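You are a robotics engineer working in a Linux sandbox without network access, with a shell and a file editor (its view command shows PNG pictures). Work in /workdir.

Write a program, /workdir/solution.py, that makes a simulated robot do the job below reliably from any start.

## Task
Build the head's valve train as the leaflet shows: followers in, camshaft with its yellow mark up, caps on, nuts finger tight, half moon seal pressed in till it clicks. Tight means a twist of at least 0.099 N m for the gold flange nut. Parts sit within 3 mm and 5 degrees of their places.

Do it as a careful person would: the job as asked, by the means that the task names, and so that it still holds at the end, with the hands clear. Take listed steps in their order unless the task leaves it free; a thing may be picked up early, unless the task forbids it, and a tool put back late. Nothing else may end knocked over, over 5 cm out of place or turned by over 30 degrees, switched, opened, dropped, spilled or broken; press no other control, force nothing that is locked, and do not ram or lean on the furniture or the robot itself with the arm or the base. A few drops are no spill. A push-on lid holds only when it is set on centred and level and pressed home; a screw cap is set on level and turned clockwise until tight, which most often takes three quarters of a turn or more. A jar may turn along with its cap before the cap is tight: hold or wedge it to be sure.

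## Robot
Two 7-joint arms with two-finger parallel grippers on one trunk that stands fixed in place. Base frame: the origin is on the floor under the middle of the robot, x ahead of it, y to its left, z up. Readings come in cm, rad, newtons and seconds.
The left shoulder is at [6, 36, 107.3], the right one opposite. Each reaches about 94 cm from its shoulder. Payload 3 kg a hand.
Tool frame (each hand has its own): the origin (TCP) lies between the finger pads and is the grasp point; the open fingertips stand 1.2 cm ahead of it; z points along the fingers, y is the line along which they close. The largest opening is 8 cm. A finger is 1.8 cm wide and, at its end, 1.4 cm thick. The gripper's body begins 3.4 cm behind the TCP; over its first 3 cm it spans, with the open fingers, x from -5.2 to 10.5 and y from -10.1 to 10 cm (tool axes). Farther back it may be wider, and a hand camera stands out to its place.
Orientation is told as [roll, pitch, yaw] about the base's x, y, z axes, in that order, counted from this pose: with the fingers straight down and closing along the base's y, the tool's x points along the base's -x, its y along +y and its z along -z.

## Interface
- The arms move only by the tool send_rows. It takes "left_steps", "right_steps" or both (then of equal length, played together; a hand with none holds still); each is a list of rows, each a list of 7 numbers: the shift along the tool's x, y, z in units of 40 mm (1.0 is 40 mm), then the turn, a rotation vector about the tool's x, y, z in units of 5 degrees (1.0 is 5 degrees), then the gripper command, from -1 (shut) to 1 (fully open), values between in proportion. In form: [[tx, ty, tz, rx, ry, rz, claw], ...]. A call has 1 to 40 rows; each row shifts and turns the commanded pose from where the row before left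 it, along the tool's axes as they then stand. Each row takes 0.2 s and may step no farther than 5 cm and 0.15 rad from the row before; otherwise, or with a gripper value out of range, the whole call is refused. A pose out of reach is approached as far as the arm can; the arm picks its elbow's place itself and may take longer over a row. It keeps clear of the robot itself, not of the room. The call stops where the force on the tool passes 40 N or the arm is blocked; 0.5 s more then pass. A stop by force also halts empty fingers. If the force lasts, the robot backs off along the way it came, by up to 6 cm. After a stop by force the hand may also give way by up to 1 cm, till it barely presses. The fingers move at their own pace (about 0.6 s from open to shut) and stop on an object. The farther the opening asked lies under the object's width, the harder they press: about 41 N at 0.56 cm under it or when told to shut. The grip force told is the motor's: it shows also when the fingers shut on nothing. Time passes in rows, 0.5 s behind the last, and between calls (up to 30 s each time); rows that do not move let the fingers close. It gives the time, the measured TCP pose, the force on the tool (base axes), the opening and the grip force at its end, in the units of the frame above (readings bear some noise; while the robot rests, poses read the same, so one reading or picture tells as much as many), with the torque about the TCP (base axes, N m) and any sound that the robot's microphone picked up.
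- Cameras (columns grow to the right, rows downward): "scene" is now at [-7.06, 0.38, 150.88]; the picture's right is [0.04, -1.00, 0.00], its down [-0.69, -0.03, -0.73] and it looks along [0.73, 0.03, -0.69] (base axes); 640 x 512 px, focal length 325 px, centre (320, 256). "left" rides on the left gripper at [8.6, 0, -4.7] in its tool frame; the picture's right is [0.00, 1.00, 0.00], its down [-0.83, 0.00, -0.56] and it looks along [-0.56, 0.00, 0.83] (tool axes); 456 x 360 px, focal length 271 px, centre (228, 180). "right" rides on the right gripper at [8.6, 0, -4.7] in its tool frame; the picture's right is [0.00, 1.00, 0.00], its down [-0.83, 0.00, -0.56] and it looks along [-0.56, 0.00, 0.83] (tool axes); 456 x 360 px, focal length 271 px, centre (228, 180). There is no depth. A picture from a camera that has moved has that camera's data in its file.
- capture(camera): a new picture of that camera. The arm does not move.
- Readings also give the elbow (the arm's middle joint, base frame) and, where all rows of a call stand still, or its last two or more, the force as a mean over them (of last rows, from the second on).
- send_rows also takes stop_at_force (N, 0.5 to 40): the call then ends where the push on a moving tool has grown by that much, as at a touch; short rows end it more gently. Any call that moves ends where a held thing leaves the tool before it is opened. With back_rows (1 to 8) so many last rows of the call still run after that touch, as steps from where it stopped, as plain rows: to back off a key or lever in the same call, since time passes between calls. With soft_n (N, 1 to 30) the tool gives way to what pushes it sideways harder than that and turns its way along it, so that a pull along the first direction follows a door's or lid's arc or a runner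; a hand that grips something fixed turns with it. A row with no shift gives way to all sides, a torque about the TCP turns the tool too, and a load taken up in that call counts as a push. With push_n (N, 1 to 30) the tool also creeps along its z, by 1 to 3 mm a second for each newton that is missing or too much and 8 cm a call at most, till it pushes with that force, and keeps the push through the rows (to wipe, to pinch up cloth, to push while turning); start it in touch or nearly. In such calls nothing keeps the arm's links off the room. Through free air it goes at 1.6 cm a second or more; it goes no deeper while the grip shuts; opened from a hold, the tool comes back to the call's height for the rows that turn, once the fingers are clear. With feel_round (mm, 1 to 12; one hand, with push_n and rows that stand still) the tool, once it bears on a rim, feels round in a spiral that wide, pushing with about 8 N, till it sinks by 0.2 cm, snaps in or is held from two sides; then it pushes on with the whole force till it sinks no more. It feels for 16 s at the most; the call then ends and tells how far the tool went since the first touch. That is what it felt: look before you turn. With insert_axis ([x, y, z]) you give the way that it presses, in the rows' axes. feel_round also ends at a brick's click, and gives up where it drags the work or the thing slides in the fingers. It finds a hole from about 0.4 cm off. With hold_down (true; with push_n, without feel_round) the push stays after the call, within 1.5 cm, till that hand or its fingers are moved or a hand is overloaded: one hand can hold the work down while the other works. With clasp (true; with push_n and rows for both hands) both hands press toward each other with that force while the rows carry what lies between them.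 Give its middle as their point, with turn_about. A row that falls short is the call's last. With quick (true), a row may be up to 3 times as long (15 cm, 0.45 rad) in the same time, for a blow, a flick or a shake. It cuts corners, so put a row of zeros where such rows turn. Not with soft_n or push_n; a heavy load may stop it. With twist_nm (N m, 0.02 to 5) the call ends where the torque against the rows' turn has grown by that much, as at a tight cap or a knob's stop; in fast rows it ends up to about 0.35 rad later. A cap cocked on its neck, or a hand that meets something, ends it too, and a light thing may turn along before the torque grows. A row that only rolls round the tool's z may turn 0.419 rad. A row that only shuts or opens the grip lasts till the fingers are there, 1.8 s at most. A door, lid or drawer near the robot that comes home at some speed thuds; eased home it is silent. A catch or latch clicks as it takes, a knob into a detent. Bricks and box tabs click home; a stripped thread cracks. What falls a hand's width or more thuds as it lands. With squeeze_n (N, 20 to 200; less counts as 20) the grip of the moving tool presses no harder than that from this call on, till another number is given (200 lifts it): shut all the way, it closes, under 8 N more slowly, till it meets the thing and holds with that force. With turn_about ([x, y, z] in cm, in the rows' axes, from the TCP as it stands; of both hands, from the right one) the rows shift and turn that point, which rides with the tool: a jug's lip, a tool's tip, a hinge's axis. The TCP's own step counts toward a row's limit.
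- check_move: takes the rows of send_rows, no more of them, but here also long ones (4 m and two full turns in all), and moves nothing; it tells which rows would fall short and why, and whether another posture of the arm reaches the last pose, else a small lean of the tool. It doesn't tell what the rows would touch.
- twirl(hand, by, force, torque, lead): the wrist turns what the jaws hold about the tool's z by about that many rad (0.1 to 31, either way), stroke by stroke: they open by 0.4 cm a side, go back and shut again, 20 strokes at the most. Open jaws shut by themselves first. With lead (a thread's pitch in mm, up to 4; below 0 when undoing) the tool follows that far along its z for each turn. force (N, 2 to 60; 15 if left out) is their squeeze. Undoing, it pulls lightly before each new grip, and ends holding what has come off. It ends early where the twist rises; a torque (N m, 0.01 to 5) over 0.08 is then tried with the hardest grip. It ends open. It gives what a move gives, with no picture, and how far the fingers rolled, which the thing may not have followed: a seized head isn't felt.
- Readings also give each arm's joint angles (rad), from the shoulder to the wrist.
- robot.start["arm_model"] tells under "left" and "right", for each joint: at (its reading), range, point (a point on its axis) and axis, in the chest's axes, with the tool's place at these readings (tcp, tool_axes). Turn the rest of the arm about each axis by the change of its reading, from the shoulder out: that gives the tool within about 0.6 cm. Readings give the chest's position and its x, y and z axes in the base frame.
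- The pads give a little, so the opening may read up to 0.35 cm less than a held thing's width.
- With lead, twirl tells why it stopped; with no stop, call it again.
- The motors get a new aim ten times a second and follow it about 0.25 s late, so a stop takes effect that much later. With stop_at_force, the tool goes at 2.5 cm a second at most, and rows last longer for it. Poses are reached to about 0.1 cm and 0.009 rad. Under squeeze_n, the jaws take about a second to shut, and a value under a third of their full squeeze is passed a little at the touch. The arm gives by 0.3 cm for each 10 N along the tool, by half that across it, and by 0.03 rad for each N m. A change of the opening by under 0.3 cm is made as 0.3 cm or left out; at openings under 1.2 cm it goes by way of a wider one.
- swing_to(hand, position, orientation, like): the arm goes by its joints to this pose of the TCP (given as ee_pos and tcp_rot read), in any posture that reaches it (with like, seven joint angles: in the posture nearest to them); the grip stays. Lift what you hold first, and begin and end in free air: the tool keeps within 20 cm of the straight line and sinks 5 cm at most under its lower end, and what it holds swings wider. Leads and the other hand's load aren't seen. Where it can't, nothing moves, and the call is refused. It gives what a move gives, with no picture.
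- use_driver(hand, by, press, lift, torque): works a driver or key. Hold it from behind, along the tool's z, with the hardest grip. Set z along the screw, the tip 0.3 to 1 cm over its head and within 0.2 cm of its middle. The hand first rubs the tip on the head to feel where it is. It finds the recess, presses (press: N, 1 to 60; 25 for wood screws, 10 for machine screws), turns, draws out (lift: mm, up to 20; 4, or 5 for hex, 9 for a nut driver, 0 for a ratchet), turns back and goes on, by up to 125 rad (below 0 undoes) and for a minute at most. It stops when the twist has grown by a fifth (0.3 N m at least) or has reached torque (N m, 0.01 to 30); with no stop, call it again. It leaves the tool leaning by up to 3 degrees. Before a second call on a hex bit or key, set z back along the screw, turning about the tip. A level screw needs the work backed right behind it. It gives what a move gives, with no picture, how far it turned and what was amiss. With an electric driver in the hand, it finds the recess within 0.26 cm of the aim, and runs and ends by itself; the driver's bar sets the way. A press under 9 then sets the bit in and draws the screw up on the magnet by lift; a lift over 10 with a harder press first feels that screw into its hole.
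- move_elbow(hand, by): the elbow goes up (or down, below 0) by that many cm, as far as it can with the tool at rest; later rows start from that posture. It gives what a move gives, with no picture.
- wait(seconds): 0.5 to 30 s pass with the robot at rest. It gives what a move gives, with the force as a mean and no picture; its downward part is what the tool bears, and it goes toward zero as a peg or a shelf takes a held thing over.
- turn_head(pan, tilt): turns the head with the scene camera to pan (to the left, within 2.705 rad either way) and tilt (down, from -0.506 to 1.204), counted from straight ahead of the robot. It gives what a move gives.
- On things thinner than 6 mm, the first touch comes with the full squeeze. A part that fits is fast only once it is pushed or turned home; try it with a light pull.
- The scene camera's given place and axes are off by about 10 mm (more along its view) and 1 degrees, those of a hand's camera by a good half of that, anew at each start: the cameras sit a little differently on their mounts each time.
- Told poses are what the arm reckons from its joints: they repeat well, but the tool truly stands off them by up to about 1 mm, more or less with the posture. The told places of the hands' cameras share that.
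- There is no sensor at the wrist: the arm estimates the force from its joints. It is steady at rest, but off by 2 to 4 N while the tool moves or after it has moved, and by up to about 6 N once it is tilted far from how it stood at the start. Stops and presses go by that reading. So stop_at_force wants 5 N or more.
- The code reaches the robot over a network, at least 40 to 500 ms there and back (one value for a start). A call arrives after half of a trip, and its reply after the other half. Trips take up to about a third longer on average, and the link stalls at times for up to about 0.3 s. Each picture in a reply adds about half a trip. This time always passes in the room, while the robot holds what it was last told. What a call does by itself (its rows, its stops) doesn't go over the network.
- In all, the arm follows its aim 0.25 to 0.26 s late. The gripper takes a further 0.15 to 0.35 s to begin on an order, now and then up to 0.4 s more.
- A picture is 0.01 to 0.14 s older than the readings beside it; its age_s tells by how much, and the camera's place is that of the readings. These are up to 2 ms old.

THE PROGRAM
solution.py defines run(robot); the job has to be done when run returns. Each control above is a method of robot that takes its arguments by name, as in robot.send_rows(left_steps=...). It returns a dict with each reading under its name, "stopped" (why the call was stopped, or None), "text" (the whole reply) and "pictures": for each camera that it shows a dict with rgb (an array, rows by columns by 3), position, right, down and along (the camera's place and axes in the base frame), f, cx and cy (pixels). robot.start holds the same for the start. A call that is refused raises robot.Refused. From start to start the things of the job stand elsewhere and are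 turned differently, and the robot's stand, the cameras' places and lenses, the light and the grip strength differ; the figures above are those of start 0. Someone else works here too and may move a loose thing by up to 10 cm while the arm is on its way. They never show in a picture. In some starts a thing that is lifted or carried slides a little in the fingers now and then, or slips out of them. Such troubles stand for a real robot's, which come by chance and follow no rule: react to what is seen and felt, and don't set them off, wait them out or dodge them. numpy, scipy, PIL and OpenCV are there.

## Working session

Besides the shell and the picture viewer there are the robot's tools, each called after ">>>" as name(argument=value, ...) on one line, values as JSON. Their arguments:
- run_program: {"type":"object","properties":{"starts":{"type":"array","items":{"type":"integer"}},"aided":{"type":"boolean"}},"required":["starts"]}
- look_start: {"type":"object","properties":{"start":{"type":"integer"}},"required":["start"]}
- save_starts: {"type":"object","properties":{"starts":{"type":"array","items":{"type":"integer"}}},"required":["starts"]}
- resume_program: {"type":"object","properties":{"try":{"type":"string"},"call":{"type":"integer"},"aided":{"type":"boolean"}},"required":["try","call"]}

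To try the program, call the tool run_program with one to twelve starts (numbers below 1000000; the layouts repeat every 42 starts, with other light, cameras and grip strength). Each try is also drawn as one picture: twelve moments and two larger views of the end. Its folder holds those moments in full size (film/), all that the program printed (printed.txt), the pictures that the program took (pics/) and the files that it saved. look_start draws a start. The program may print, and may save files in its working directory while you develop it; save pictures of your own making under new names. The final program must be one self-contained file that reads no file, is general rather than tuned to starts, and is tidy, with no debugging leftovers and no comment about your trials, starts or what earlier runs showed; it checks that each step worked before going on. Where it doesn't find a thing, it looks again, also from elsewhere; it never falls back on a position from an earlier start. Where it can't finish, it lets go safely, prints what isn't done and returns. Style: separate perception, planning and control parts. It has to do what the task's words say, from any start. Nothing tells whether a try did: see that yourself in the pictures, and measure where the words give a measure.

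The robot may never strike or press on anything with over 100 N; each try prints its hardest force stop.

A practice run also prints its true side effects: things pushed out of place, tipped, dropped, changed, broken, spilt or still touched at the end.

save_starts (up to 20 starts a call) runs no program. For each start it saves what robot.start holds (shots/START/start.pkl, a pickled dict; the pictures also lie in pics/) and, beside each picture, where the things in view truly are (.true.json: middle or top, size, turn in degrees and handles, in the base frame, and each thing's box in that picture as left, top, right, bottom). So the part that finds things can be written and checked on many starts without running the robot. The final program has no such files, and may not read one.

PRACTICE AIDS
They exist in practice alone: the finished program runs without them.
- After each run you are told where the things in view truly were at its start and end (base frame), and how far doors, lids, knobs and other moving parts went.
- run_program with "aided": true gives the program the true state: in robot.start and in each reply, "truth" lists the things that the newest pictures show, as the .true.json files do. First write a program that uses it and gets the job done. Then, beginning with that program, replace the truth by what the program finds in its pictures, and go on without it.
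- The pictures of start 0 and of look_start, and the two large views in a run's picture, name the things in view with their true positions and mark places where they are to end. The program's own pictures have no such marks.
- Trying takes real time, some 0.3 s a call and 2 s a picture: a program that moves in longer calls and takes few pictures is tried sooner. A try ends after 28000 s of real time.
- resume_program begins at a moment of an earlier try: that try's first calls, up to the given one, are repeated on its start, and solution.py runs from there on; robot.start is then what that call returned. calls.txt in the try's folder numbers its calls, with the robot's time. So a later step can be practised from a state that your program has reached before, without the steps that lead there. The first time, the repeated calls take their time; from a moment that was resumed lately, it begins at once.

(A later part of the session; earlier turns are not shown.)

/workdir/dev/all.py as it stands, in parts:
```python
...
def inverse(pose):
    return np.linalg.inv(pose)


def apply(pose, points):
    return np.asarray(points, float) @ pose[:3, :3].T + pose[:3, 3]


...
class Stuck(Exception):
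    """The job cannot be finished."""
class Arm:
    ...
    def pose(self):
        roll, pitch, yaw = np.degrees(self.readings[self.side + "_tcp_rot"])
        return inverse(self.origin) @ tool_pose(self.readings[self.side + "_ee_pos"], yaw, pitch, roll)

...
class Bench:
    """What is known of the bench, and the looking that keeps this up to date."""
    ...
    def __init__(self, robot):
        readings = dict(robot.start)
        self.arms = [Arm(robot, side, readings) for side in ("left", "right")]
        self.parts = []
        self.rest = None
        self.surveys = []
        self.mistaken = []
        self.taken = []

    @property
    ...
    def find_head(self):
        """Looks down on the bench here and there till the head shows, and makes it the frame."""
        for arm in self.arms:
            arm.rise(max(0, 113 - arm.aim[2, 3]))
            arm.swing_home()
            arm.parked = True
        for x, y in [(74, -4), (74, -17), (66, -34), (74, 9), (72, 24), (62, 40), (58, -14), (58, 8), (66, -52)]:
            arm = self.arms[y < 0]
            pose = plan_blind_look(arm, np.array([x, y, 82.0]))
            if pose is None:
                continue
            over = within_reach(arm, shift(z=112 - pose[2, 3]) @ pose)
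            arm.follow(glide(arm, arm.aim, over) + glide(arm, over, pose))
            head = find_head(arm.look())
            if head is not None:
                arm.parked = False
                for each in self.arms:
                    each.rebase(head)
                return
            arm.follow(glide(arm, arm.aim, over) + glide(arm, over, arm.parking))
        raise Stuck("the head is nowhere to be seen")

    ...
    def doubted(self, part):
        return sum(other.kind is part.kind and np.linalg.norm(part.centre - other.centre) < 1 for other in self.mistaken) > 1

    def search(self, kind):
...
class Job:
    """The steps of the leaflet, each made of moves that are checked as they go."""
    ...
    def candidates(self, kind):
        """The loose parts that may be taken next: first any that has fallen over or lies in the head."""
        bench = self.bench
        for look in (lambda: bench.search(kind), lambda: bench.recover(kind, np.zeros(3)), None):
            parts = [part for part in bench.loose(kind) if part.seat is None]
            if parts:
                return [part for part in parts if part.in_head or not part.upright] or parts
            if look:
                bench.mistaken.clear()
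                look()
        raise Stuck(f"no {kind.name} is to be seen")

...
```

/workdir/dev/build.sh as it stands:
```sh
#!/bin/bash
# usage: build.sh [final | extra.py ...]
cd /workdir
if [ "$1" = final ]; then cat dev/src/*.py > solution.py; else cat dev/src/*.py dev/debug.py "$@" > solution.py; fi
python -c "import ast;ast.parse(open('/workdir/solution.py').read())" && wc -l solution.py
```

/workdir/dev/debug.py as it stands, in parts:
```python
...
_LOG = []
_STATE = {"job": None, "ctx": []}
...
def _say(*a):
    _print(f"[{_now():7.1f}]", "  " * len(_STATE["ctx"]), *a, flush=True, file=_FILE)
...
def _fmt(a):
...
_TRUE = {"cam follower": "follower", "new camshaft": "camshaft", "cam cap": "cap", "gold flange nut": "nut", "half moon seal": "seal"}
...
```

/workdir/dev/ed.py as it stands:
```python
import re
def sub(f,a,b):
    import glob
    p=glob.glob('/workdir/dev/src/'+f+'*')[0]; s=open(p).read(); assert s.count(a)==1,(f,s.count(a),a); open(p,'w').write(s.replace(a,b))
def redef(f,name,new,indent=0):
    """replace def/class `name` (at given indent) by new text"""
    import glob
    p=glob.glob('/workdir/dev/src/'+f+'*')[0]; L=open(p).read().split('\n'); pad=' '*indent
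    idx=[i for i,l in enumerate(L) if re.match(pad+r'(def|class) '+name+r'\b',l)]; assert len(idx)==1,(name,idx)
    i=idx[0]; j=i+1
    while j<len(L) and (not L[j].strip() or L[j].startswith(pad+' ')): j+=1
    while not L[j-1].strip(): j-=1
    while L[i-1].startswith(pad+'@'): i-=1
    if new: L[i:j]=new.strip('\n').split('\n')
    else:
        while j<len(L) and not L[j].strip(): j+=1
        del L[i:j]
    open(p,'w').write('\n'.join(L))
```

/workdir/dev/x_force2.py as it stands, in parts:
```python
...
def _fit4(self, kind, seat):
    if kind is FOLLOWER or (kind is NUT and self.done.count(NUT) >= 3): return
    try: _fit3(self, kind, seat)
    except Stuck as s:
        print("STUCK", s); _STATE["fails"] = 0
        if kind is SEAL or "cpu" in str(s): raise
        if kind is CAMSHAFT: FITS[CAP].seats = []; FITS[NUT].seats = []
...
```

```bash
cd /workdir/dev; cat > /tmp/e.py <<'E'
exec(open('/workdir/dev/ed.py').read())
sub('g_','''        self.mistaken = []
''','''        self.mistaken = []
        self.patience = 1
''')
sub('g_','''        return sum(other.kind is part.kind and np.linalg.norm(part.centre - other.centre) < 1 for other in self.mistaken) > 1
''','''        """Whether such a part was thought to lie there before, in vain, too often."""
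        mistakes = [other for other in self.mistaken if other.kind is part.kind and np.linalg.norm(part.centre - other.centre) < 1]
        return len(mistakes) > self.patience
''')
sub('g_','''                bench.mistaken.clear()
''','''                bench.patience = 3
''')
sub('g_','''        for arm in self.arms:
            arm.heard_click = False
''','''        bench.patience = 1
        for arm in self.arms:
            arm.heard_click = False
''')
E
python /tmp/e.py
cat > x_ident.py <<'E'

_identify = identify
def identify(kind, views, point, possible):
    r = _identify(kind, views, point, possible)
    org = [_LOG[v.number]["origin"] for v in views]
    true = {tuple(np.round(apply(inverse(o), t["centre"]), 0)): (apply(inverse(o), t["centre"]), t.get("tilt")) for v, o in zip(views, org) for t in v.truth or [] if _TRUE.get(t["name"]) == kind.name}
    near = [f"{c} tilt {t}" for c, t in true.values() if np.linalg.norm((c - point)[:2]) < 4]
    _say("IDENT", kind.name, point, [v.number for v in views], "->", None if r is None else f"{r.centre} tilt {np.degrees(np.arccos(np.clip(r.pose[2,2],-1,1))):.0f}", "TRUE", near[:3])
    return r
_recover = Bench.recover
def _recover2(self, kind, near, first=()):
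    _STATE["recovers"] = _STATE.get("recovers", 0) + 1
    if _tm.process_time() > CPU_CAP: raise Stuck("DEV: cpu")
    _say("DROP", kind.name, "near", near)
    n = len(self.parts); _recover(self, kind, near, first)
    if len(self.parts) == n:
        _STATE["fails"] = _STATE.get("fails", 0) + 1
        if _STATE["fails"] > FAILS: raise Stuck("DEV: not recovered")
Bench.recover = _recover2
_plan = Job.plan
def _plan2(self, parts, goal):
    try: return _plan(self, parts, goal)
    except Lost:
        _say("NOWAY", _fmt(parts)); _STATE["noway"] = _STATE.get("noway", 0) + 1
        if _STATE["noway"] > NOWAYS: _STATE["noway"] = 0; raise Stuck("DEV: no way")
        raise
Job.plan = _plan2
CPU_CAP, FAILS, NOWAYS = 900, 1, 3
E
sed -i 's/^FORCE = .*/FORCE = {"follower": [], "camshaft": [], "cap": [0.4, 0.4], "nut": [0.5] * 3, "seal": [1, 0.3]}\nFAILS, NOWAYS = 0, 1/; s/self.done.count(NUT) >= 3/self.done.count(NUT) >= 2/' x_force2.py; ./build.sh dev/x_ident.py dev/x_force2.py
```

```text
2347 solution.py
```

>>> run_program(starts=[4,8,13,26,10,15,19,22,24,29,31,33], aided=true)

```text
start 4: the program ran to its end; ended at 2322 s after 679 calls; force stops 0; side effects: none; picture: runs/036_start4/film.png
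truly, at the start (base frame, cm): cam follower middle [66.1, 27.2, 74.3], turned -84.0 degrees; cam follower middle [66.7, 21.0, 74.3], turned -84.0 degrees; cam follower middle [72.1, 27.8, 74.3], turned -84.0 degrees; cam follower middle [72.7, 21.6, 74.3], turned -84.0 degrees; cam follower middle [78.0, 28.4, 74.3], turned -84.0 degrees; cam follower middle [78.6, 22.2, 74.3], turned -84.0 degrees; new camshaft middle [61.9, -0.2, 76.2], turned -91.0 degrees; cam cap middle [70.3, -26.1, 73.8], turned 3.0 degrees; cam cap middle [74.9, -25.9, 73.8], turned 3.0 degrees; cam cap middle [79.5, -25.6, 73.8], turned 3.0 degrees; gold flange nut middle [60.9, -22.2, 73.3], turned -87.0 degrees; gold flange nut middle [61.1, -26.6, 73.3], turned -87.0 degrees; gold flange nut middle [61.4, -31.1, 73.3], turned -87.0 degrees; gold flange nut middle [65.5, -21.9, 73.3], turned -87.0 degrees; gold flange nut middle [65.7, -26.4, 73.3], turned -87.0 degrees; gold flange nut middle [66.0, -30.9, 73.3], turned -87.0 degrees
truly, at the end (base frame, cm): cam follower middle [66.1, 27.2, 74.3], turned -84.0 degrees; cam follower middle [66.7, 21.0, 74.3], turned -84.0 degrees; cam follower middle [72.1, 27.8, 74.3], turned -84.0 degrees; cam follower middle [72.7, 21.6, 74.3], turned -84.0 degrees; cam follower middle [78.0, 28.4, 74.3], turned -84.0 degrees; cam follower middle [78.6, 22.2, 74.3], turned -84.0 degrees; new camshaft middle [79.5, -2.3, 84.0], turned -90.0 degrees; cam cap middle [79.5, -1.0, 85.1], turned -89.0 degrees; cam cap middle [79.5, 8.6, 85.1], turned -90.0 degrees; cam cap middle [79.5, -10.6, 85.1], turned -90.0 degrees; half moon seal middle [79.5, 14.2, 83.2], turned 90.0 degrees; black boot middle [62.3, -49.5, 74.6], turned -90.0 degrees
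[226] forced drop
[557] forced drop
[1394] STUCK DEV: not recovered
[1449] forced drop
[2144] forced drop

start 8: the program ran to its end; ended at 1619 s after 524 calls; force stops 0; side effects: flange nut on the floor; picture: runs/036_start8/film.png
truly, at the start (base frame, cm): cam follower middle [67.2, 25.0, 74.3], turned -85.0 degrees; cam follower middle [67.6, 18.8, 74.3], turned -85.0 degrees; cam follower middle [73.1, 25.5, 74.3], turned -85.0 degrees; cam follower middle [73.6, 19.3, 74.3], turned -85.0 degrees; cam follower middle [79.1, 25.9, 74.3], turned -85.0 degrees; cam follower middle [79.6, 19.7, 74.3], turned -85.0 degrees; new camshaft middle [64.3, -1.3, 76.2], turned -89.0 degrees; cam cap middle [72.7, -26.5, 73.8], turned 4.0 degrees; cam cap middle [77.3, -26.1, 73.8], turned 4.0 degrees; cam cap middle [81.8, -25.8, 73.8], turned 4.0 degrees; gold flange nut middle [63.2, -22.6, 73.3], turned -86.0 degrees; gold flange nut middle [63.5, -27.1, 73.3], turned -86.0 degrees; gold flange nut middle [63.8, -31.6, 73.3], turned -86.0 degrees; gold flange nut middle [67.8, -22.3, 73.3], turned -86.0 degrees; gold flange nut middle [68.1, -26.8, 73.3], turned -86.0 degrees; gold flange nut middle [68.4, -31.3, 73.3], turned -86.0 degrees
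truly, at the end (base frame, cm): cam follower middle [67.2, 25.0, 74.3], turned -85.0 degrees; cam follower middle [67.6, 18.8, 74.3], turned -85.0 degrees; cam follower middle [73.1, 25.5, 74.3], turned -85.0 degrees; cam follower middle [73.6, 19.3, 74.3], turned -85.0 degrees; cam follower middle [79.1, 25.9, 74.3], turned -85.0 degrees; cam follower middle [79.6, 19.7, 74.3], turned -85.0 degrees; new camshaft middle [79.5, -2.3, 84.0], turned -90.0 degrees; cam cap middle [79.5, -1.0, 85.1], turned -89.0 degrees; cam cap middle [79.5, -10.6, 85.1], turned -90.0 degrees; cam cap middle [79.5, 8.6, 85.1], turned -90.0 degrees; gold flange nut middle [68.4, -31.3, 73.3], turned -86.0 degrees; half moon seal middle [89.6, -19.8, 73.4], turned 17.0 degrees; black boot middle [62.3, -49.5, 74.6], turned -90.0 degrees
[247] forced drop
[337] something is in the way at the cap
[673] forced drop
[1366] STUCK DEV: not recovered
[1432] something is in the way at the seal
[1516] forced drop
[1541] no way to bring the seal to its place
[1589] STUCK DEV: no way
[1589] stopped: DEV: no way
[1619] not done: 1 x seal

start 13: the program ran to its end; ended at 2408 s after 630 calls; force stops 0; side effects: none; picture: runs/036_start13/film.png
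truly, at the start (base frame, cm): cam follower middle [64.5, 25.9, 74.3], turned -87.0 degrees; cam follower middle [64.8, 19.7, 74.3], turned -87.0 degrees; cam follower middle [70.5, 26.2, 74.3], turned -87.0 degrees; cam follower middle [70.8, 20.0, 74.3], turned -87.0 degrees; cam follower middle [76.5, 26.5, 74.3], turned -87.0 degrees; cam follower middle [76.7, 20.3, 74.3], turned -87.0 degrees; new camshaft middle [64.2, -1.3, 76.2], turned -94.0 degrees; cam cap middle [71.9, -26.0, 73.8], turned -4.0 degrees; cam cap middle [76.5, -26.3, 73.8], turned -4.0 degrees; cam cap middle [81.0, -26.6, 73.8], turned -4.0 degrees; gold flange nut middle [63.0, -20.9, 73.3], turned -94.0 degrees; gold flange nut middle [62.7, -25.4, 73.3], turned -94.0 degrees; gold flange nut middle [62.4, -29.9, 73.3], turned -94.0 degrees; gold flange nut middle [67.6, -21.2, 73.3], turned -94.0 degrees; gold flange nut middle [67.3, -25.7, 73.3], turned -94.0 degrees; gold flange nut middle [67.0, -30.2, 73.3], turned -94.0 degrees
truly, at the end (base frame, cm): cam follower middle [64.5, 25.9, 74.3], turned -87.0 degrees; cam follower middle [64.8, 19.7, 74.3], turned -87.0 degrees; cam follower middle [70.5, 26.2, 74.3], turned -87.0 degrees; cam follower middle [70.8, 20.0, 74.3], turned -87.0 degrees; cam follower middle [76.5, 26.5, 74.3], turned -87.0 degrees; cam follower middle [76.7, 20.3, 74.3], turned -87.0 degrees; new camshaft middle [79.5, -2.3, 84.0], turned -90.0 degrees; cam cap middle [79.5, -1.0, 85.1], turned -90.0 degrees; cam cap middle [79.5, 8.6, 85.1], turned -90.0 degrees; cam cap middle [79.5, -10.5, 85.1], turned -90.0 degrees; half moon seal middle [85.4, -17.5, 72.8], turned -122.0 degrees; black boot middle [62.3, -49.5, 74.6], turned -90.0 degrees
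[248] forced drop
[535] forced drop
[619] forced drop
[667] no way to bring the nut to its place
[961] forced drop
[2376] STUCK DEV: no way
[2376] stopped: DEV: no way
[2408] not done: 1 x seal

start 26: the program ran to its end; ended at 1286 s after 419 calls; force stops 0; side effects: none; picture: runs/036_start26/film.png
truly, at the start (base frame, cm): cam follower middle [66.3, 26.3, 74.3], turned -91.0 degrees; cam follower middle [66.2, 20.1, 74.3], turned -91.0 degrees; cam follower middle [72.3, 26.2, 74.3], turned -91.0 degrees; cam follower middle [72.2, 20.0, 74.3], turned -91.0 degrees; cam follower middle [78.3, 26.0, 74.3], turned -91.0 degrees; cam follower middle [78.2, 19.8, 74.3], turned -91.0 degrees; new camshaft middle [65.5, 0.0, 76.2], turned -89.0 degrees; cam cap middle [72.8, -24.0, 73.8], turned 0.0 degrees; cam cap middle [77.4, -24.0, 73.8], turned 0.0 degrees; cam cap middle [82.0, -24.0, 73.8], turned 0.0 degrees; gold flange nut middle [63.6, -19.5, 73.3], turned -90.0 degrees; gold flange nut middle [63.6, -24.0, 73.3], turned -90.0 degrees; gold flange nut middle [63.6, -28.5, 73.3], turned -90.0 degrees; gold flange nut middle [68.2, -19.5, 73.3], turned -90.0 degrees; gold flange nut middle [68.2, -24.0, 73.3], turned -90.0 degrees; gold flange nut middle [68.2, -28.5, 73.3], turned -90.0 degrees
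truly, at the end (base frame, cm): cam follower middle [66.3, 26.3, 74.3], turned -91.0 degrees; cam follower middle [66.2, 20.1, 74.3], turned -91.0 degrees; cam follower middle [72.3, 26.2, 74.3], turned -91.0 degrees; cam follower middle [72.2, 20.0, 74.3], turned -91.0 degrees; cam follower middle [78.3, 26.0, 74.3], turned -91.0 degrees; cam follower middle [78.2, 19.8, 74.3], turned -91.0 degrees; new camshaft middle [79.5, -2.3, 84.0], turned -90.0 degrees; cam cap middle [79.5, 8.6, 85.1], turned -90.0 degrees; cam cap middle [79.5, -1.0, 85.1], turned -89.0 degrees; cam cap middle [79.5, -10.6, 85.1], turned -90.0 degrees; gold flange nut middle [63.6, -19.5, 73.3], turned -90.0 degrees; gold flange nut middle [63.6, -23.9, 73.3], turned -89.0 degrees; gold flange nut middle [81.9, -1.0, 87.3], turned 30.0 degrees; gold flange nut middle [77.1, -1.0, 87.3], turned -90.0 degrees; gold flange nut middle [70.6, -24.8, 73.3], turned -101.0 degrees; half moon seal middle [89.2, -21.2, 73.4], turned 127.0 degrees
[204] forced drop
[590] the nut is not where it was
[663] forced drop
[737] forced drop
[810] forced drop
[969] forced drop
[996] no way to bring the seal to its place
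[1250] STUCK DEV: no way
[1250] stopped: DEV: no way
[1286] not done: 1 x seal

start 10: the program ran to its end; ended at 839 s after 285 calls; force stops 1, the hardest at 43 N; side effects: none; picture: runs/036_start10/film.png
truly, at the start (base frame, cm): cam follower middle [70.6, 27.0, 74.3], turned -85.0 degrees; cam follower middle [71.2, 20.9, 74.3], turned -85.0 degrees; cam follower middle [76.6, 27.6, 74.3], turned -85.0 degrees; cam follower middle [77.2, 21.4, 74.3], turned -85.0 degrees; cam follower middle [82.6, 28.1, 74.3], turned -85.0 degrees; cam follower middle [83.1, 21.9, 74.3], turned -85.0 degrees; new camshaft middle [62.4, -0.1, 76.2], turned -95.0 degrees; cam cap middle [71.6, -28.1, 73.8], turned 0.0 degrees; cam cap middle [76.2, -28.1, 73.8], turned 0.0 degrees; cam cap middle [80.8, -28.1, 73.8], turned 0.0 degrees; gold flange nut middle [62.4, -23.7, 73.3], turned -90.0 degrees; gold flange nut middle [62.4, -28.2, 73.3], turned -90.0 degrees; gold flange nut middle [62.4, -32.7, 73.3], turned -90.0 degrees; gold flange nut middle [67.0, -23.6, 73.3], turned -90.0 degrees; gold flange nut middle [67.0, -28.1, 73.3], turned -90.0 degrees; gold flange nut middle [67.0, -32.6, 73.3], turned -90.0 degrees
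truly, at the end (base frame, cm): cam follower middle [70.6, 27.0, 74.3], turned -85.0 degrees; cam follower middle [71.2, 20.9, 74.3], turned -85.0 degrees; cam follower middle [76.6, 27.6, 74.3], turned -85.0 degrees; cam follower middle [77.2, 21.4, 74.3], turned -85.0 degrees; cam follower middle [82.6, 28.1, 74.3], turned -85.0 degrees; cam follower middle [83.1, 21.9, 74.3], turned -85.0 degrees; new camshaft middle [79.5, -2.4, 84.0], turned -90.0 degrees; cam cap middle [79.5, -1.0, 85.1], turned -90.0 degrees; cam cap middle [79.5, 8.6, 85.1], turned -90.0 degrees; cam cap middle [79.5, -10.6, 85.1], turned -90.0 degrees; half moon seal middle [79.5, 14.2, 83.2], turned 90.0 degrees; black boot middle [62.3, -49.5, 74.6], turned -90.0 degrees
[462] forced drop
[603] forced drop

start 15: the program ran to its end; ended at 1941 s after 416 calls; force stops 0; side effects: none; picture: runs/036_start15/film.png
truly, at the start (base frame, cm): cam follower middle [61.3, 23.9, 74.3], turned -86.0 degrees; cam follower middle [61.7, 17.7, 74.3], turned -86.0 degrees; cam follower middle [67.2, 24.3, 74.3], turned -86.0 degrees; cam follower middle [67.7, 18.1, 74.3], turned -86.0 degrees; cam follower middle [73.2, 24.7, 74.3], turned -86.0 degrees; cam follower middle [73.7, 18.6, 74.3], turned -86.0 degrees; new camshaft middle [61.4, -2.5, 76.2], turned -92.0 degrees; cam cap middle [70.2, -27.6, 73.8], turned -4.0 degrees; cam cap middle [74.8, -27.9, 73.8], turned -4.0 degrees; cam cap middle [79.3, -28.2, 73.8], turned -4.0 degrees; gold flange nut middle [61.3, -22.6, 73.3], turned -94.0 degrees; gold flange nut middle [61.0, -27.0, 73.3], turned -94.0 degrees; gold flange nut middle [60.7, -31.5, 73.3], turned -94.0 degrees; gold flange nut middle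 [65.8, -22.8, 73.3], turned -94.0 degrees; gold flange nut middle [65.6, -27.3, 73.3], turned -94.0 degrees; gold flange nut middle [65.3, -31.8, 73.3], turned -94.0 degrees
truly, at the end (base frame, cm): cam follower middle [61.3, 23.9, 74.3], turned -86.0 degrees; cam follower middle [61.7, 17.7, 74.3], turned -86.0 degrees; cam follower middle [67.2, 24.3, 74.3], turned -86.0 degrees; cam follower middle [67.7, 18.1, 74.3], turned -86.0 degrees; cam follower middle [73.2, 24.7, 74.3], turned -86.0 degrees; cam follower middle [73.7, 18.6, 74.3], turned -86.0 degrees; new camshaft middle [79.5, -2.5, 84.0], turned -90.0 degrees; cam cap middle [70.5, -19.3, 73.4], turned -47.0 degrees; cam cap middle [79.5, 8.6, 85.1], turned -90.0 degrees; cam cap middle [79.5, -10.6, 85.1], turned -91.0 degrees; half moon seal middle [85.8, -28.6, 73.7], turned -94.0 degrees; black boot middle [62.3, -49.5, 74.6], turned -90.0 degrees
[227] forced drop
[329] something is in the way at the cap
[436] something is in the way at the cap
[1744] STUCK DEV: not recovered
[1937] forced drop
[1937] STUCK DEV: cpu
[1937] stopped: DEV: cpu
[1941] not done: 6 x nut
[1941] not done: 1 x seal

start 19: the program ran to its end; ended at 2071 s after 459 calls; force stops 0; side effects: none; picture: runs/036_start19/film.png
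truly, at the start (base frame, cm): cam follower middle [66.1, 25.4, 74.3], turned -92.0 degrees; cam follower middle [65.9, 19.2, 74.3], turned -92.0 degrees; cam follower middle [72.1, 25.2, 74.3], turned -92.0 degrees; cam follower middle [71.9, 19.0, 74.3], turned -92.0 degrees; cam follower middle [78.1, 24.9, 74.3], turned -92.0 degrees; cam follower middle [77.9, 18.8, 74.3], turned -92.0 degrees; new camshaft middle [63.9, -1.2, 76.2], turned -92.0 degrees; cam cap middle [69.6, -27.5, 73.8], turned 5.0 degrees; cam cap middle [74.2, -27.1, 73.8], turned 5.0 degrees; cam cap middle [78.8, -26.7, 73.8], turned 5.0 degrees; gold flange nut middle [60.1, -23.7, 73.3], turned -85.0 degrees; gold flange nut middle [60.5, -28.2, 73.3], turned -85.0 degrees; gold flange nut middle [60.8, -32.7, 73.3], turned -85.0 degrees; gold flange nut middle [64.7, -23.4, 73.3], turned -85.0 degrees; gold flange nut middle [65.0, -27.8, 73.3], turned -85.0 degrees; gold flange nut middle [65.4, -32.3, 73.3], turned -85.0 degrees
truly, at the end (base frame, cm): cam follower middle [66.1, 25.4, 74.3], turned -92.0 degrees; cam follower middle [65.9, 19.2, 74.3], turned -92.0 degrees; cam follower middle [72.1, 25.2, 74.3], turned -92.0 degrees; cam follower middle [71.9, 19.0, 74.3], turned -92.0 degrees; cam follower middle [78.1, 24.9, 74.3], turned -92.0 degrees; cam follower middle [77.9, 18.8, 74.3], turned -92.0 degrees; new camshaft middle [79.5, -2.4, 84.0], turned -90.0 degrees; cam cap middle [63.9, -2.8, 73.6], turned -100.0 degrees; cam cap middle [74.0, -27.1, 73.8], turned 2.0 degrees; cam cap middle [78.8, -26.7, 73.8], turned 5.0 degrees; gold flange nut middle [65.4, -32.3, 73.3], turned -85.0 degrees; half moon seal middle [85.3, -26.2, 73.7], turned -85.0 degrees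; black boot middle [62.3, -49.5, 74.6], turned -90.0 degrees
[194] forced drop
[528] the fingers did not get the cap properly
[2063] STUCK DEV: cpu
[2063] stopped: DEV: cpu
[2071] not done: 3 x cap
[2071] not done: 6 x nut
[2071] not done: 1 x seal

start 22: the program ran to its end; ended at 1308 s after 382 calls; force stops 0; side effects: none; picture: runs/036_start22/film.png
truly, at the start (base frame, cm): cam follower middle [63.1, 25.1, 74.3], turned -86.0 degrees; cam follower middle [63.6, 18.9, 74.3], turned -86.0 degrees; cam follower middle [69.1, 25.5, 74.3], turned -86.0 degrees; cam follower middle [69.6, 19.3, 74.3], turned -86.0 degrees; cam follower middle [75.1, 25.9, 74.3], turned -86.0 degrees; cam follower middle [75.6, 19.8, 74.3], turned -86.0 degrees; new camshaft middle [63.9, -2.6, 76.2], turned -87.0 degrees; cam cap middle [71.4, -27.6, 73.8], turned -1.0 degrees; cam cap middle [76.0, -27.7, 73.8], turned -1.0 degrees; cam cap middle [80.6, -27.8, 73.8], turned -1.0 degrees; gold flange nut middle [62.3, -23.0, 73.3], turned -91.0 degrees; gold flange nut middle [62.2, -27.5, 73.3], turned -91.0 degrees; gold flange nut middle [62.1, -32.0, 73.3], turned -91.0 degrees; gold flange nut middle [66.9, -23.0, 73.3], turned -91.0 degrees; gold flange nut middle [66.8, -27.5, 73.3], turned -91.0 degrees; gold flange nut middle [66.7, -32.0, 73.3], turned -91.0 degrees
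truly, at the end (base frame, cm): cam follower middle [63.1, 25.1, 74.3], turned -86.0 degrees; cam follower middle [63.6, 18.9, 74.3], turned -86.0 degrees; cam follower middle [69.1, 25.5, 74.3], turned -86.0 degrees; cam follower middle [69.6, 19.3, 74.3], turned -86.0 degrees; cam follower middle [75.1, 25.9, 74.3], turned -86.0 degrees; cam follower middle [75.6, 19.8, 74.3], turned -86.0 degrees; new camshaft middle [79.5, -2.5, 84.0], turned -90.0 degrees; cam cap middle [79.5, -10.6, 85.1], turned -90.0 degrees; cam cap middle [79.5, 8.6, 85.1], turned -90.0 degrees; cam cap middle [79.5, -1.0, 85.1], turned -90.0 degrees; gold flange nut middle [66.7, -32.0, 73.3], turned -91.0 degrees; half moon seal middle [70.1, 7.6, 72.8], turned 54.0 degrees; black boot middle [62.3, -49.5, 74.6], turned -90.0 degrees
[207] forced drop
[383] the part left the fingers
[540] the cap is not where it was
[730] forced drop
[881] forced drop
[968] the part left the fingers
[1082] no way to bring the seal to its place
[1275] STUCK DEV: no way
[1275] stopped: DEV: no way
[1308] not done: 1 x seal

start 24: the program ran to its end; ended at 2631 s after 554 calls; force stops 0; side effects: none; picture: runs/036_start24/film.png
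truly, at the start (base frame, cm): cam follower middle [67.5, 25.9, 74.3], turned -86.0 degrees; cam follower middle [68.0, 19.7, 74.3], turned -86.0 degrees; cam follower middle [73.5, 26.3, 74.3], turned -86.0 degrees; cam follower middle [74.0, 20.1, 74.3], turned -86.0 degrees; cam follower middle [79.5, 26.7, 74.3], turned -86.0 degrees; cam follower middle [79.9, 20.6, 74.3], turned -86.0 degrees; new camshaft middle [61.6, -0.5, 76.2], turned -89.0 degrees; cam cap middle [69.3, -28.8, 73.8], turned 0.0 degrees; cam cap middle [73.9, -28.8, 73.8], turned 0.0 degrees; cam cap middle [78.5, -28.8, 73.8], turned 0.0 degrees; gold flange nut middle [60.1, -24.2, 73.3], turned -90.0 degrees; gold flange nut middle [60.1, -28.7, 73.3], turned -90.0 degrees; gold flange nut middle [60.1, -33.2, 73.3], turned -90.0 degrees; gold flange nut middle [64.7, -24.2, 73.3], turned -90.0 degrees; gold flange nut middle [64.7, -28.7, 73.3], turned -90.0 degrees; gold flange nut middle [64.7, -33.2, 73.3], turned -90.0 degrees
truly, at the end (base frame, cm): cam follower middle [67.5, 25.9, 74.3], turned -86.0 degrees; cam follower middle [68.0, 19.7, 74.3], turned -86.0 degrees; cam follower middle [73.5, 26.3, 74.3], turned -86.0 degrees; cam follower middle [74.0, 20.1, 74.3], turned -86.0 degrees; cam follower middle [79.5, 26.7, 74.3], turned -86.0 degrees; cam follower middle [79.9, 20.6, 74.3], turned -86.0 degrees; new camshaft middle [79.5, -2.4, 84.0], turned -90.0 degrees; cam cap middle [75.3, -21.2, 73.4], turned -90.0 degrees; cam cap middle [73.9, -28.8, 73.8], turned 0.0 degrees; cam cap middle [78.5, -28.8, 73.8], turned 0.0 degrees; gold flange nut middle [64.7, -33.2, 73.3], turned -90.0 degrees; half moon seal middle [85.0, -28.8, 73.7], turned -90.0 degrees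; black boot middle [62.3, -49.5, 74.6], turned -90.0 degrees
[192] forced drop
[1440] something is in the way at the cap
[2626] something is in the way at the cap
[2626] STUCK DEV: cpu
[2626] stopped: DEV: cpu
[2632] not done: 3 x cap
[2632] not done: 6 x nut
[2632] not done: 1 x seal

start 29: the program ran to its end; ended at 1439 s after 405 calls; force stops 0; side effects: none; picture: runs/036_start29/film.png
truly, at the start (base frame, cm): cam follower middle [62.8, 27.9, 74.3], turned -96.0 degrees; cam follower middle [62.2, 21.7, 74.3], turned -96.0 degrees; cam follower middle [68.8, 27.3, 74.3], turned -96.0 degrees; cam follower middle [68.2, 21.1, 74.3], turned -96.0 degrees; cam follower middle [74.7, 26.7, 74.3], turned -96.0 degrees; cam follower middle [74.1, 20.5, 74.3], turned -96.0 degrees; new camshaft middle [62.2, -2.8, 76.2], turned -88.0 degrees; cam cap middle [72.0, -27.3, 73.8], turned -3.0 degrees; cam cap middle [76.6, -27.6, 73.8], turned -3.0 degrees; cam cap middle [81.2, -27.8, 73.8], turned -3.0 degrees; gold flange nut middle [63.0, -22.3, 73.3], turned -93.0 degrees; gold flange nut middle [62.8, -26.8, 73.3], turned -93.0 degrees; gold flange nut middle [62.5, -31.2, 73.3], turned -93.0 degrees; gold flange nut middle [67.6, -22.5, 73.3], turned -93.0 degrees; gold flange nut middle [67.4, -27.0, 73.3], turned -93.0 degrees; gold flange nut middle [67.1, -31.5, 73.3], turned -93.0 degrees
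truly, at the end (base frame, cm): cam follower middle [62.8, 27.9, 74.3], turned -96.0 degrees; cam follower middle [62.2, 21.7, 74.3], turned -96.0 degrees; cam follower middle [68.8, 27.3, 74.3], turned -96.0 degrees; cam follower middle [68.2, 21.1, 74.3], turned -96.0 degrees; cam follower middle [74.7, 26.7, 74.3], turned -96.0 degrees; cam follower middle [74.1, 20.5, 74.3], turned -96.0 degrees; new camshaft middle [79.5, -2.3, 84.0], turned -90.0 degrees; cam cap middle [79.5, -1.0, 85.1], turned -90.0 degrees; cam cap middle [79.5, -10.5, 85.1], turned -90.0 degrees; cam cap middle [79.5, 8.6, 85.1], turned -90.0 degrees; half moon seal middle [79.5, 14.2, 83.2], turned 89.0 degrees; black boot middle [62.3, -49.5, 74.6], turned -90.0 degrees
[516] forced drop
[912] forced drop

start 31: the program ran to its end; ended at 852 s after 314 calls; force stops 0; side effects: none; picture: runs/036_start31/film.png
truly, at the start (base frame, cm): cam follower middle [65.1, 27.5, 74.3], turned -99.0 degrees; cam follower middle [64.1, 21.4, 74.3], turned -99.0 degrees; cam follower middle [71.1, 26.5, 74.3], turned -99.0 degrees; cam follower middle [70.1, 20.4, 74.3], turned -99.0 degrees; cam follower middle [77.0, 25.6, 74.3], turned -99.0 degrees; cam follower middle [76.0, 19.5, 74.3], turned -99.0 degrees; new camshaft middle [62.5, -2.4, 76.2], turned -93.0 degrees; cam cap middle [72.3, -28.3, 73.8], turned 1.0 degrees; cam cap middle [76.9, -28.2, 73.8], turned 1.0 degrees; cam cap middle [81.5, -28.1, 73.8], turned 1.0 degrees; gold flange nut middle [63.0, -24.1, 73.3], turned -89.0 degrees; gold flange nut middle [63.1, -28.6, 73.3], turned -89.0 degrees; gold flange nut middle [63.2, -33.1, 73.3], turned -89.0 degrees; gold flange nut middle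 [67.6, -24.0, 73.3], turned -89.0 degrees; gold flange nut middle [67.7, -28.5, 73.3], turned -89.0 degrees; gold flange nut middle [67.8, -33.0, 73.3], turned -89.0 degrees
truly, at the end (base frame, cm): cam follower middle [65.1, 27.5, 74.3], turned -99.0 degrees; cam follower middle [64.1, 21.4, 74.3], turned -99.0 degrees; cam follower middle [71.1, 26.5, 74.3], turned -99.0 degrees; cam follower middle [70.1, 20.4, 74.3], turned -99.0 degrees; cam follower middle [77.0, 25.6, 74.3], turned -99.0 degrees; cam follower middle [76.0, 19.5, 74.3], turned -99.0 degrees; new camshaft middle [79.5, -2.3, 84.0], turned -90.0 degrees; cam cap middle [79.5, -1.0, 85.1], turned -91.0 degrees; cam cap middle [79.5, 8.6, 85.1], turned -90.0 degrees; cam cap middle [79.5, -10.6, 85.1], turned -90.0 degrees; half moon seal middle [79.5, 14.2, 83.2], turned 90.0 degrees; black boot middle [62.3, -49.5, 74.6], turned -90.0 degrees
[205] forced drop
[539] forced drop
[652] forced drop

start 33: the program ran to its end; ended at 911 s after 298 calls; force stops 0; side effects: none; picture: runs/036_start33/film.png
truly, at the start (base frame, cm): cam follower middle [64.4, 25.0, 74.3], turned -81.0 degrees; cam follower middle [65.4, 18.8, 74.3], turned -81.0 degrees; cam follower middle [70.4, 25.9, 74.3], turned -81.0 degrees; cam follower middle [71.3, 19.8, 74.3], turned -81.0 degrees; cam follower middle [76.3, 26.8, 74.3], turned -81.0 degrees; cam follower middle [77.3, 20.7, 74.3], turned -81.0 degrees; new camshaft middle [63.1, -1.2, 76.2], turned -91.0 degrees; cam cap middle [72.0, -27.8, 73.8], turned 1.0 degrees; cam cap middle [76.6, -27.7, 73.8], turned 1.0 degrees; cam cap middle [81.2, -27.6, 73.8], turned 1.0 degrees; gold flange nut middle [62.7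, -23.5, 73.3], turned -89.0 degrees; gold flange nut middle [62.8, -28.0, 73.3], turned -89.0 degrees; gold flange nut middle [62.9, -32.5, 73.3], turned -89.0 degrees; gold flange nut middle [67.3, -23.4, 73.3], turned -89.0 degrees; gold flange nut middle [67.4, -27.9, 73.3], turned -89.0 degrees; gold flange nut middle [67.5, -32.4, 73.3], turned -89.0 degrees
truly, at the end (base frame, cm): cam follower middle [64.4, 25.0, 74.3], turned -81.0 degrees; cam follower middle [65.4, 18.8, 74.3], turned -81.0 degrees; cam follower middle [70.4, 25.9, 74.3], turned -81.0 degrees; cam follower middle [71.3, 19.8, 74.3], turned -81.0 degrees; cam follower middle [76.3, 26.8, 74.3], turned -81.0 degrees; cam follower middle [77.3, 20.7, 74.3], turned -81.0 degrees; new camshaft middle [79.5, -2.3, 84.0], turned -90.0 degrees; cam cap middle [79.5, -10.6, 85.1], turned -90.0 degrees; cam cap middle [79.5, 8.5, 85.1], turned -90.0 degrees; cam cap middle [79.5, -1.0, 85.1], turned -90.0 degrees; gold flange nut middle [81.9, -1.0, 87.3], turned 30.0 degrees; gold flange nut middle [62.8, -28.0, 73.3], turned -89.0 degrees; gold flange nut middle [62.9, -32.5, 73.3], turned -89.0 degrees; gold flange nut middle [67.5, -32.4, 73.3], turned -89.0 degrees; half moon seal middle [89.0, -19.0, 72.6], turned 94.0 degrees; black boot middle [62.3, -49.5, 74.6], turned -90.0 degrees
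[209] forced drop
[795] forced drop
[820] no way to bring the seal to its place
[876] STUCK DEV: no way
[876] stopped: DEV: no way
[911] not done: 1 x seal
```

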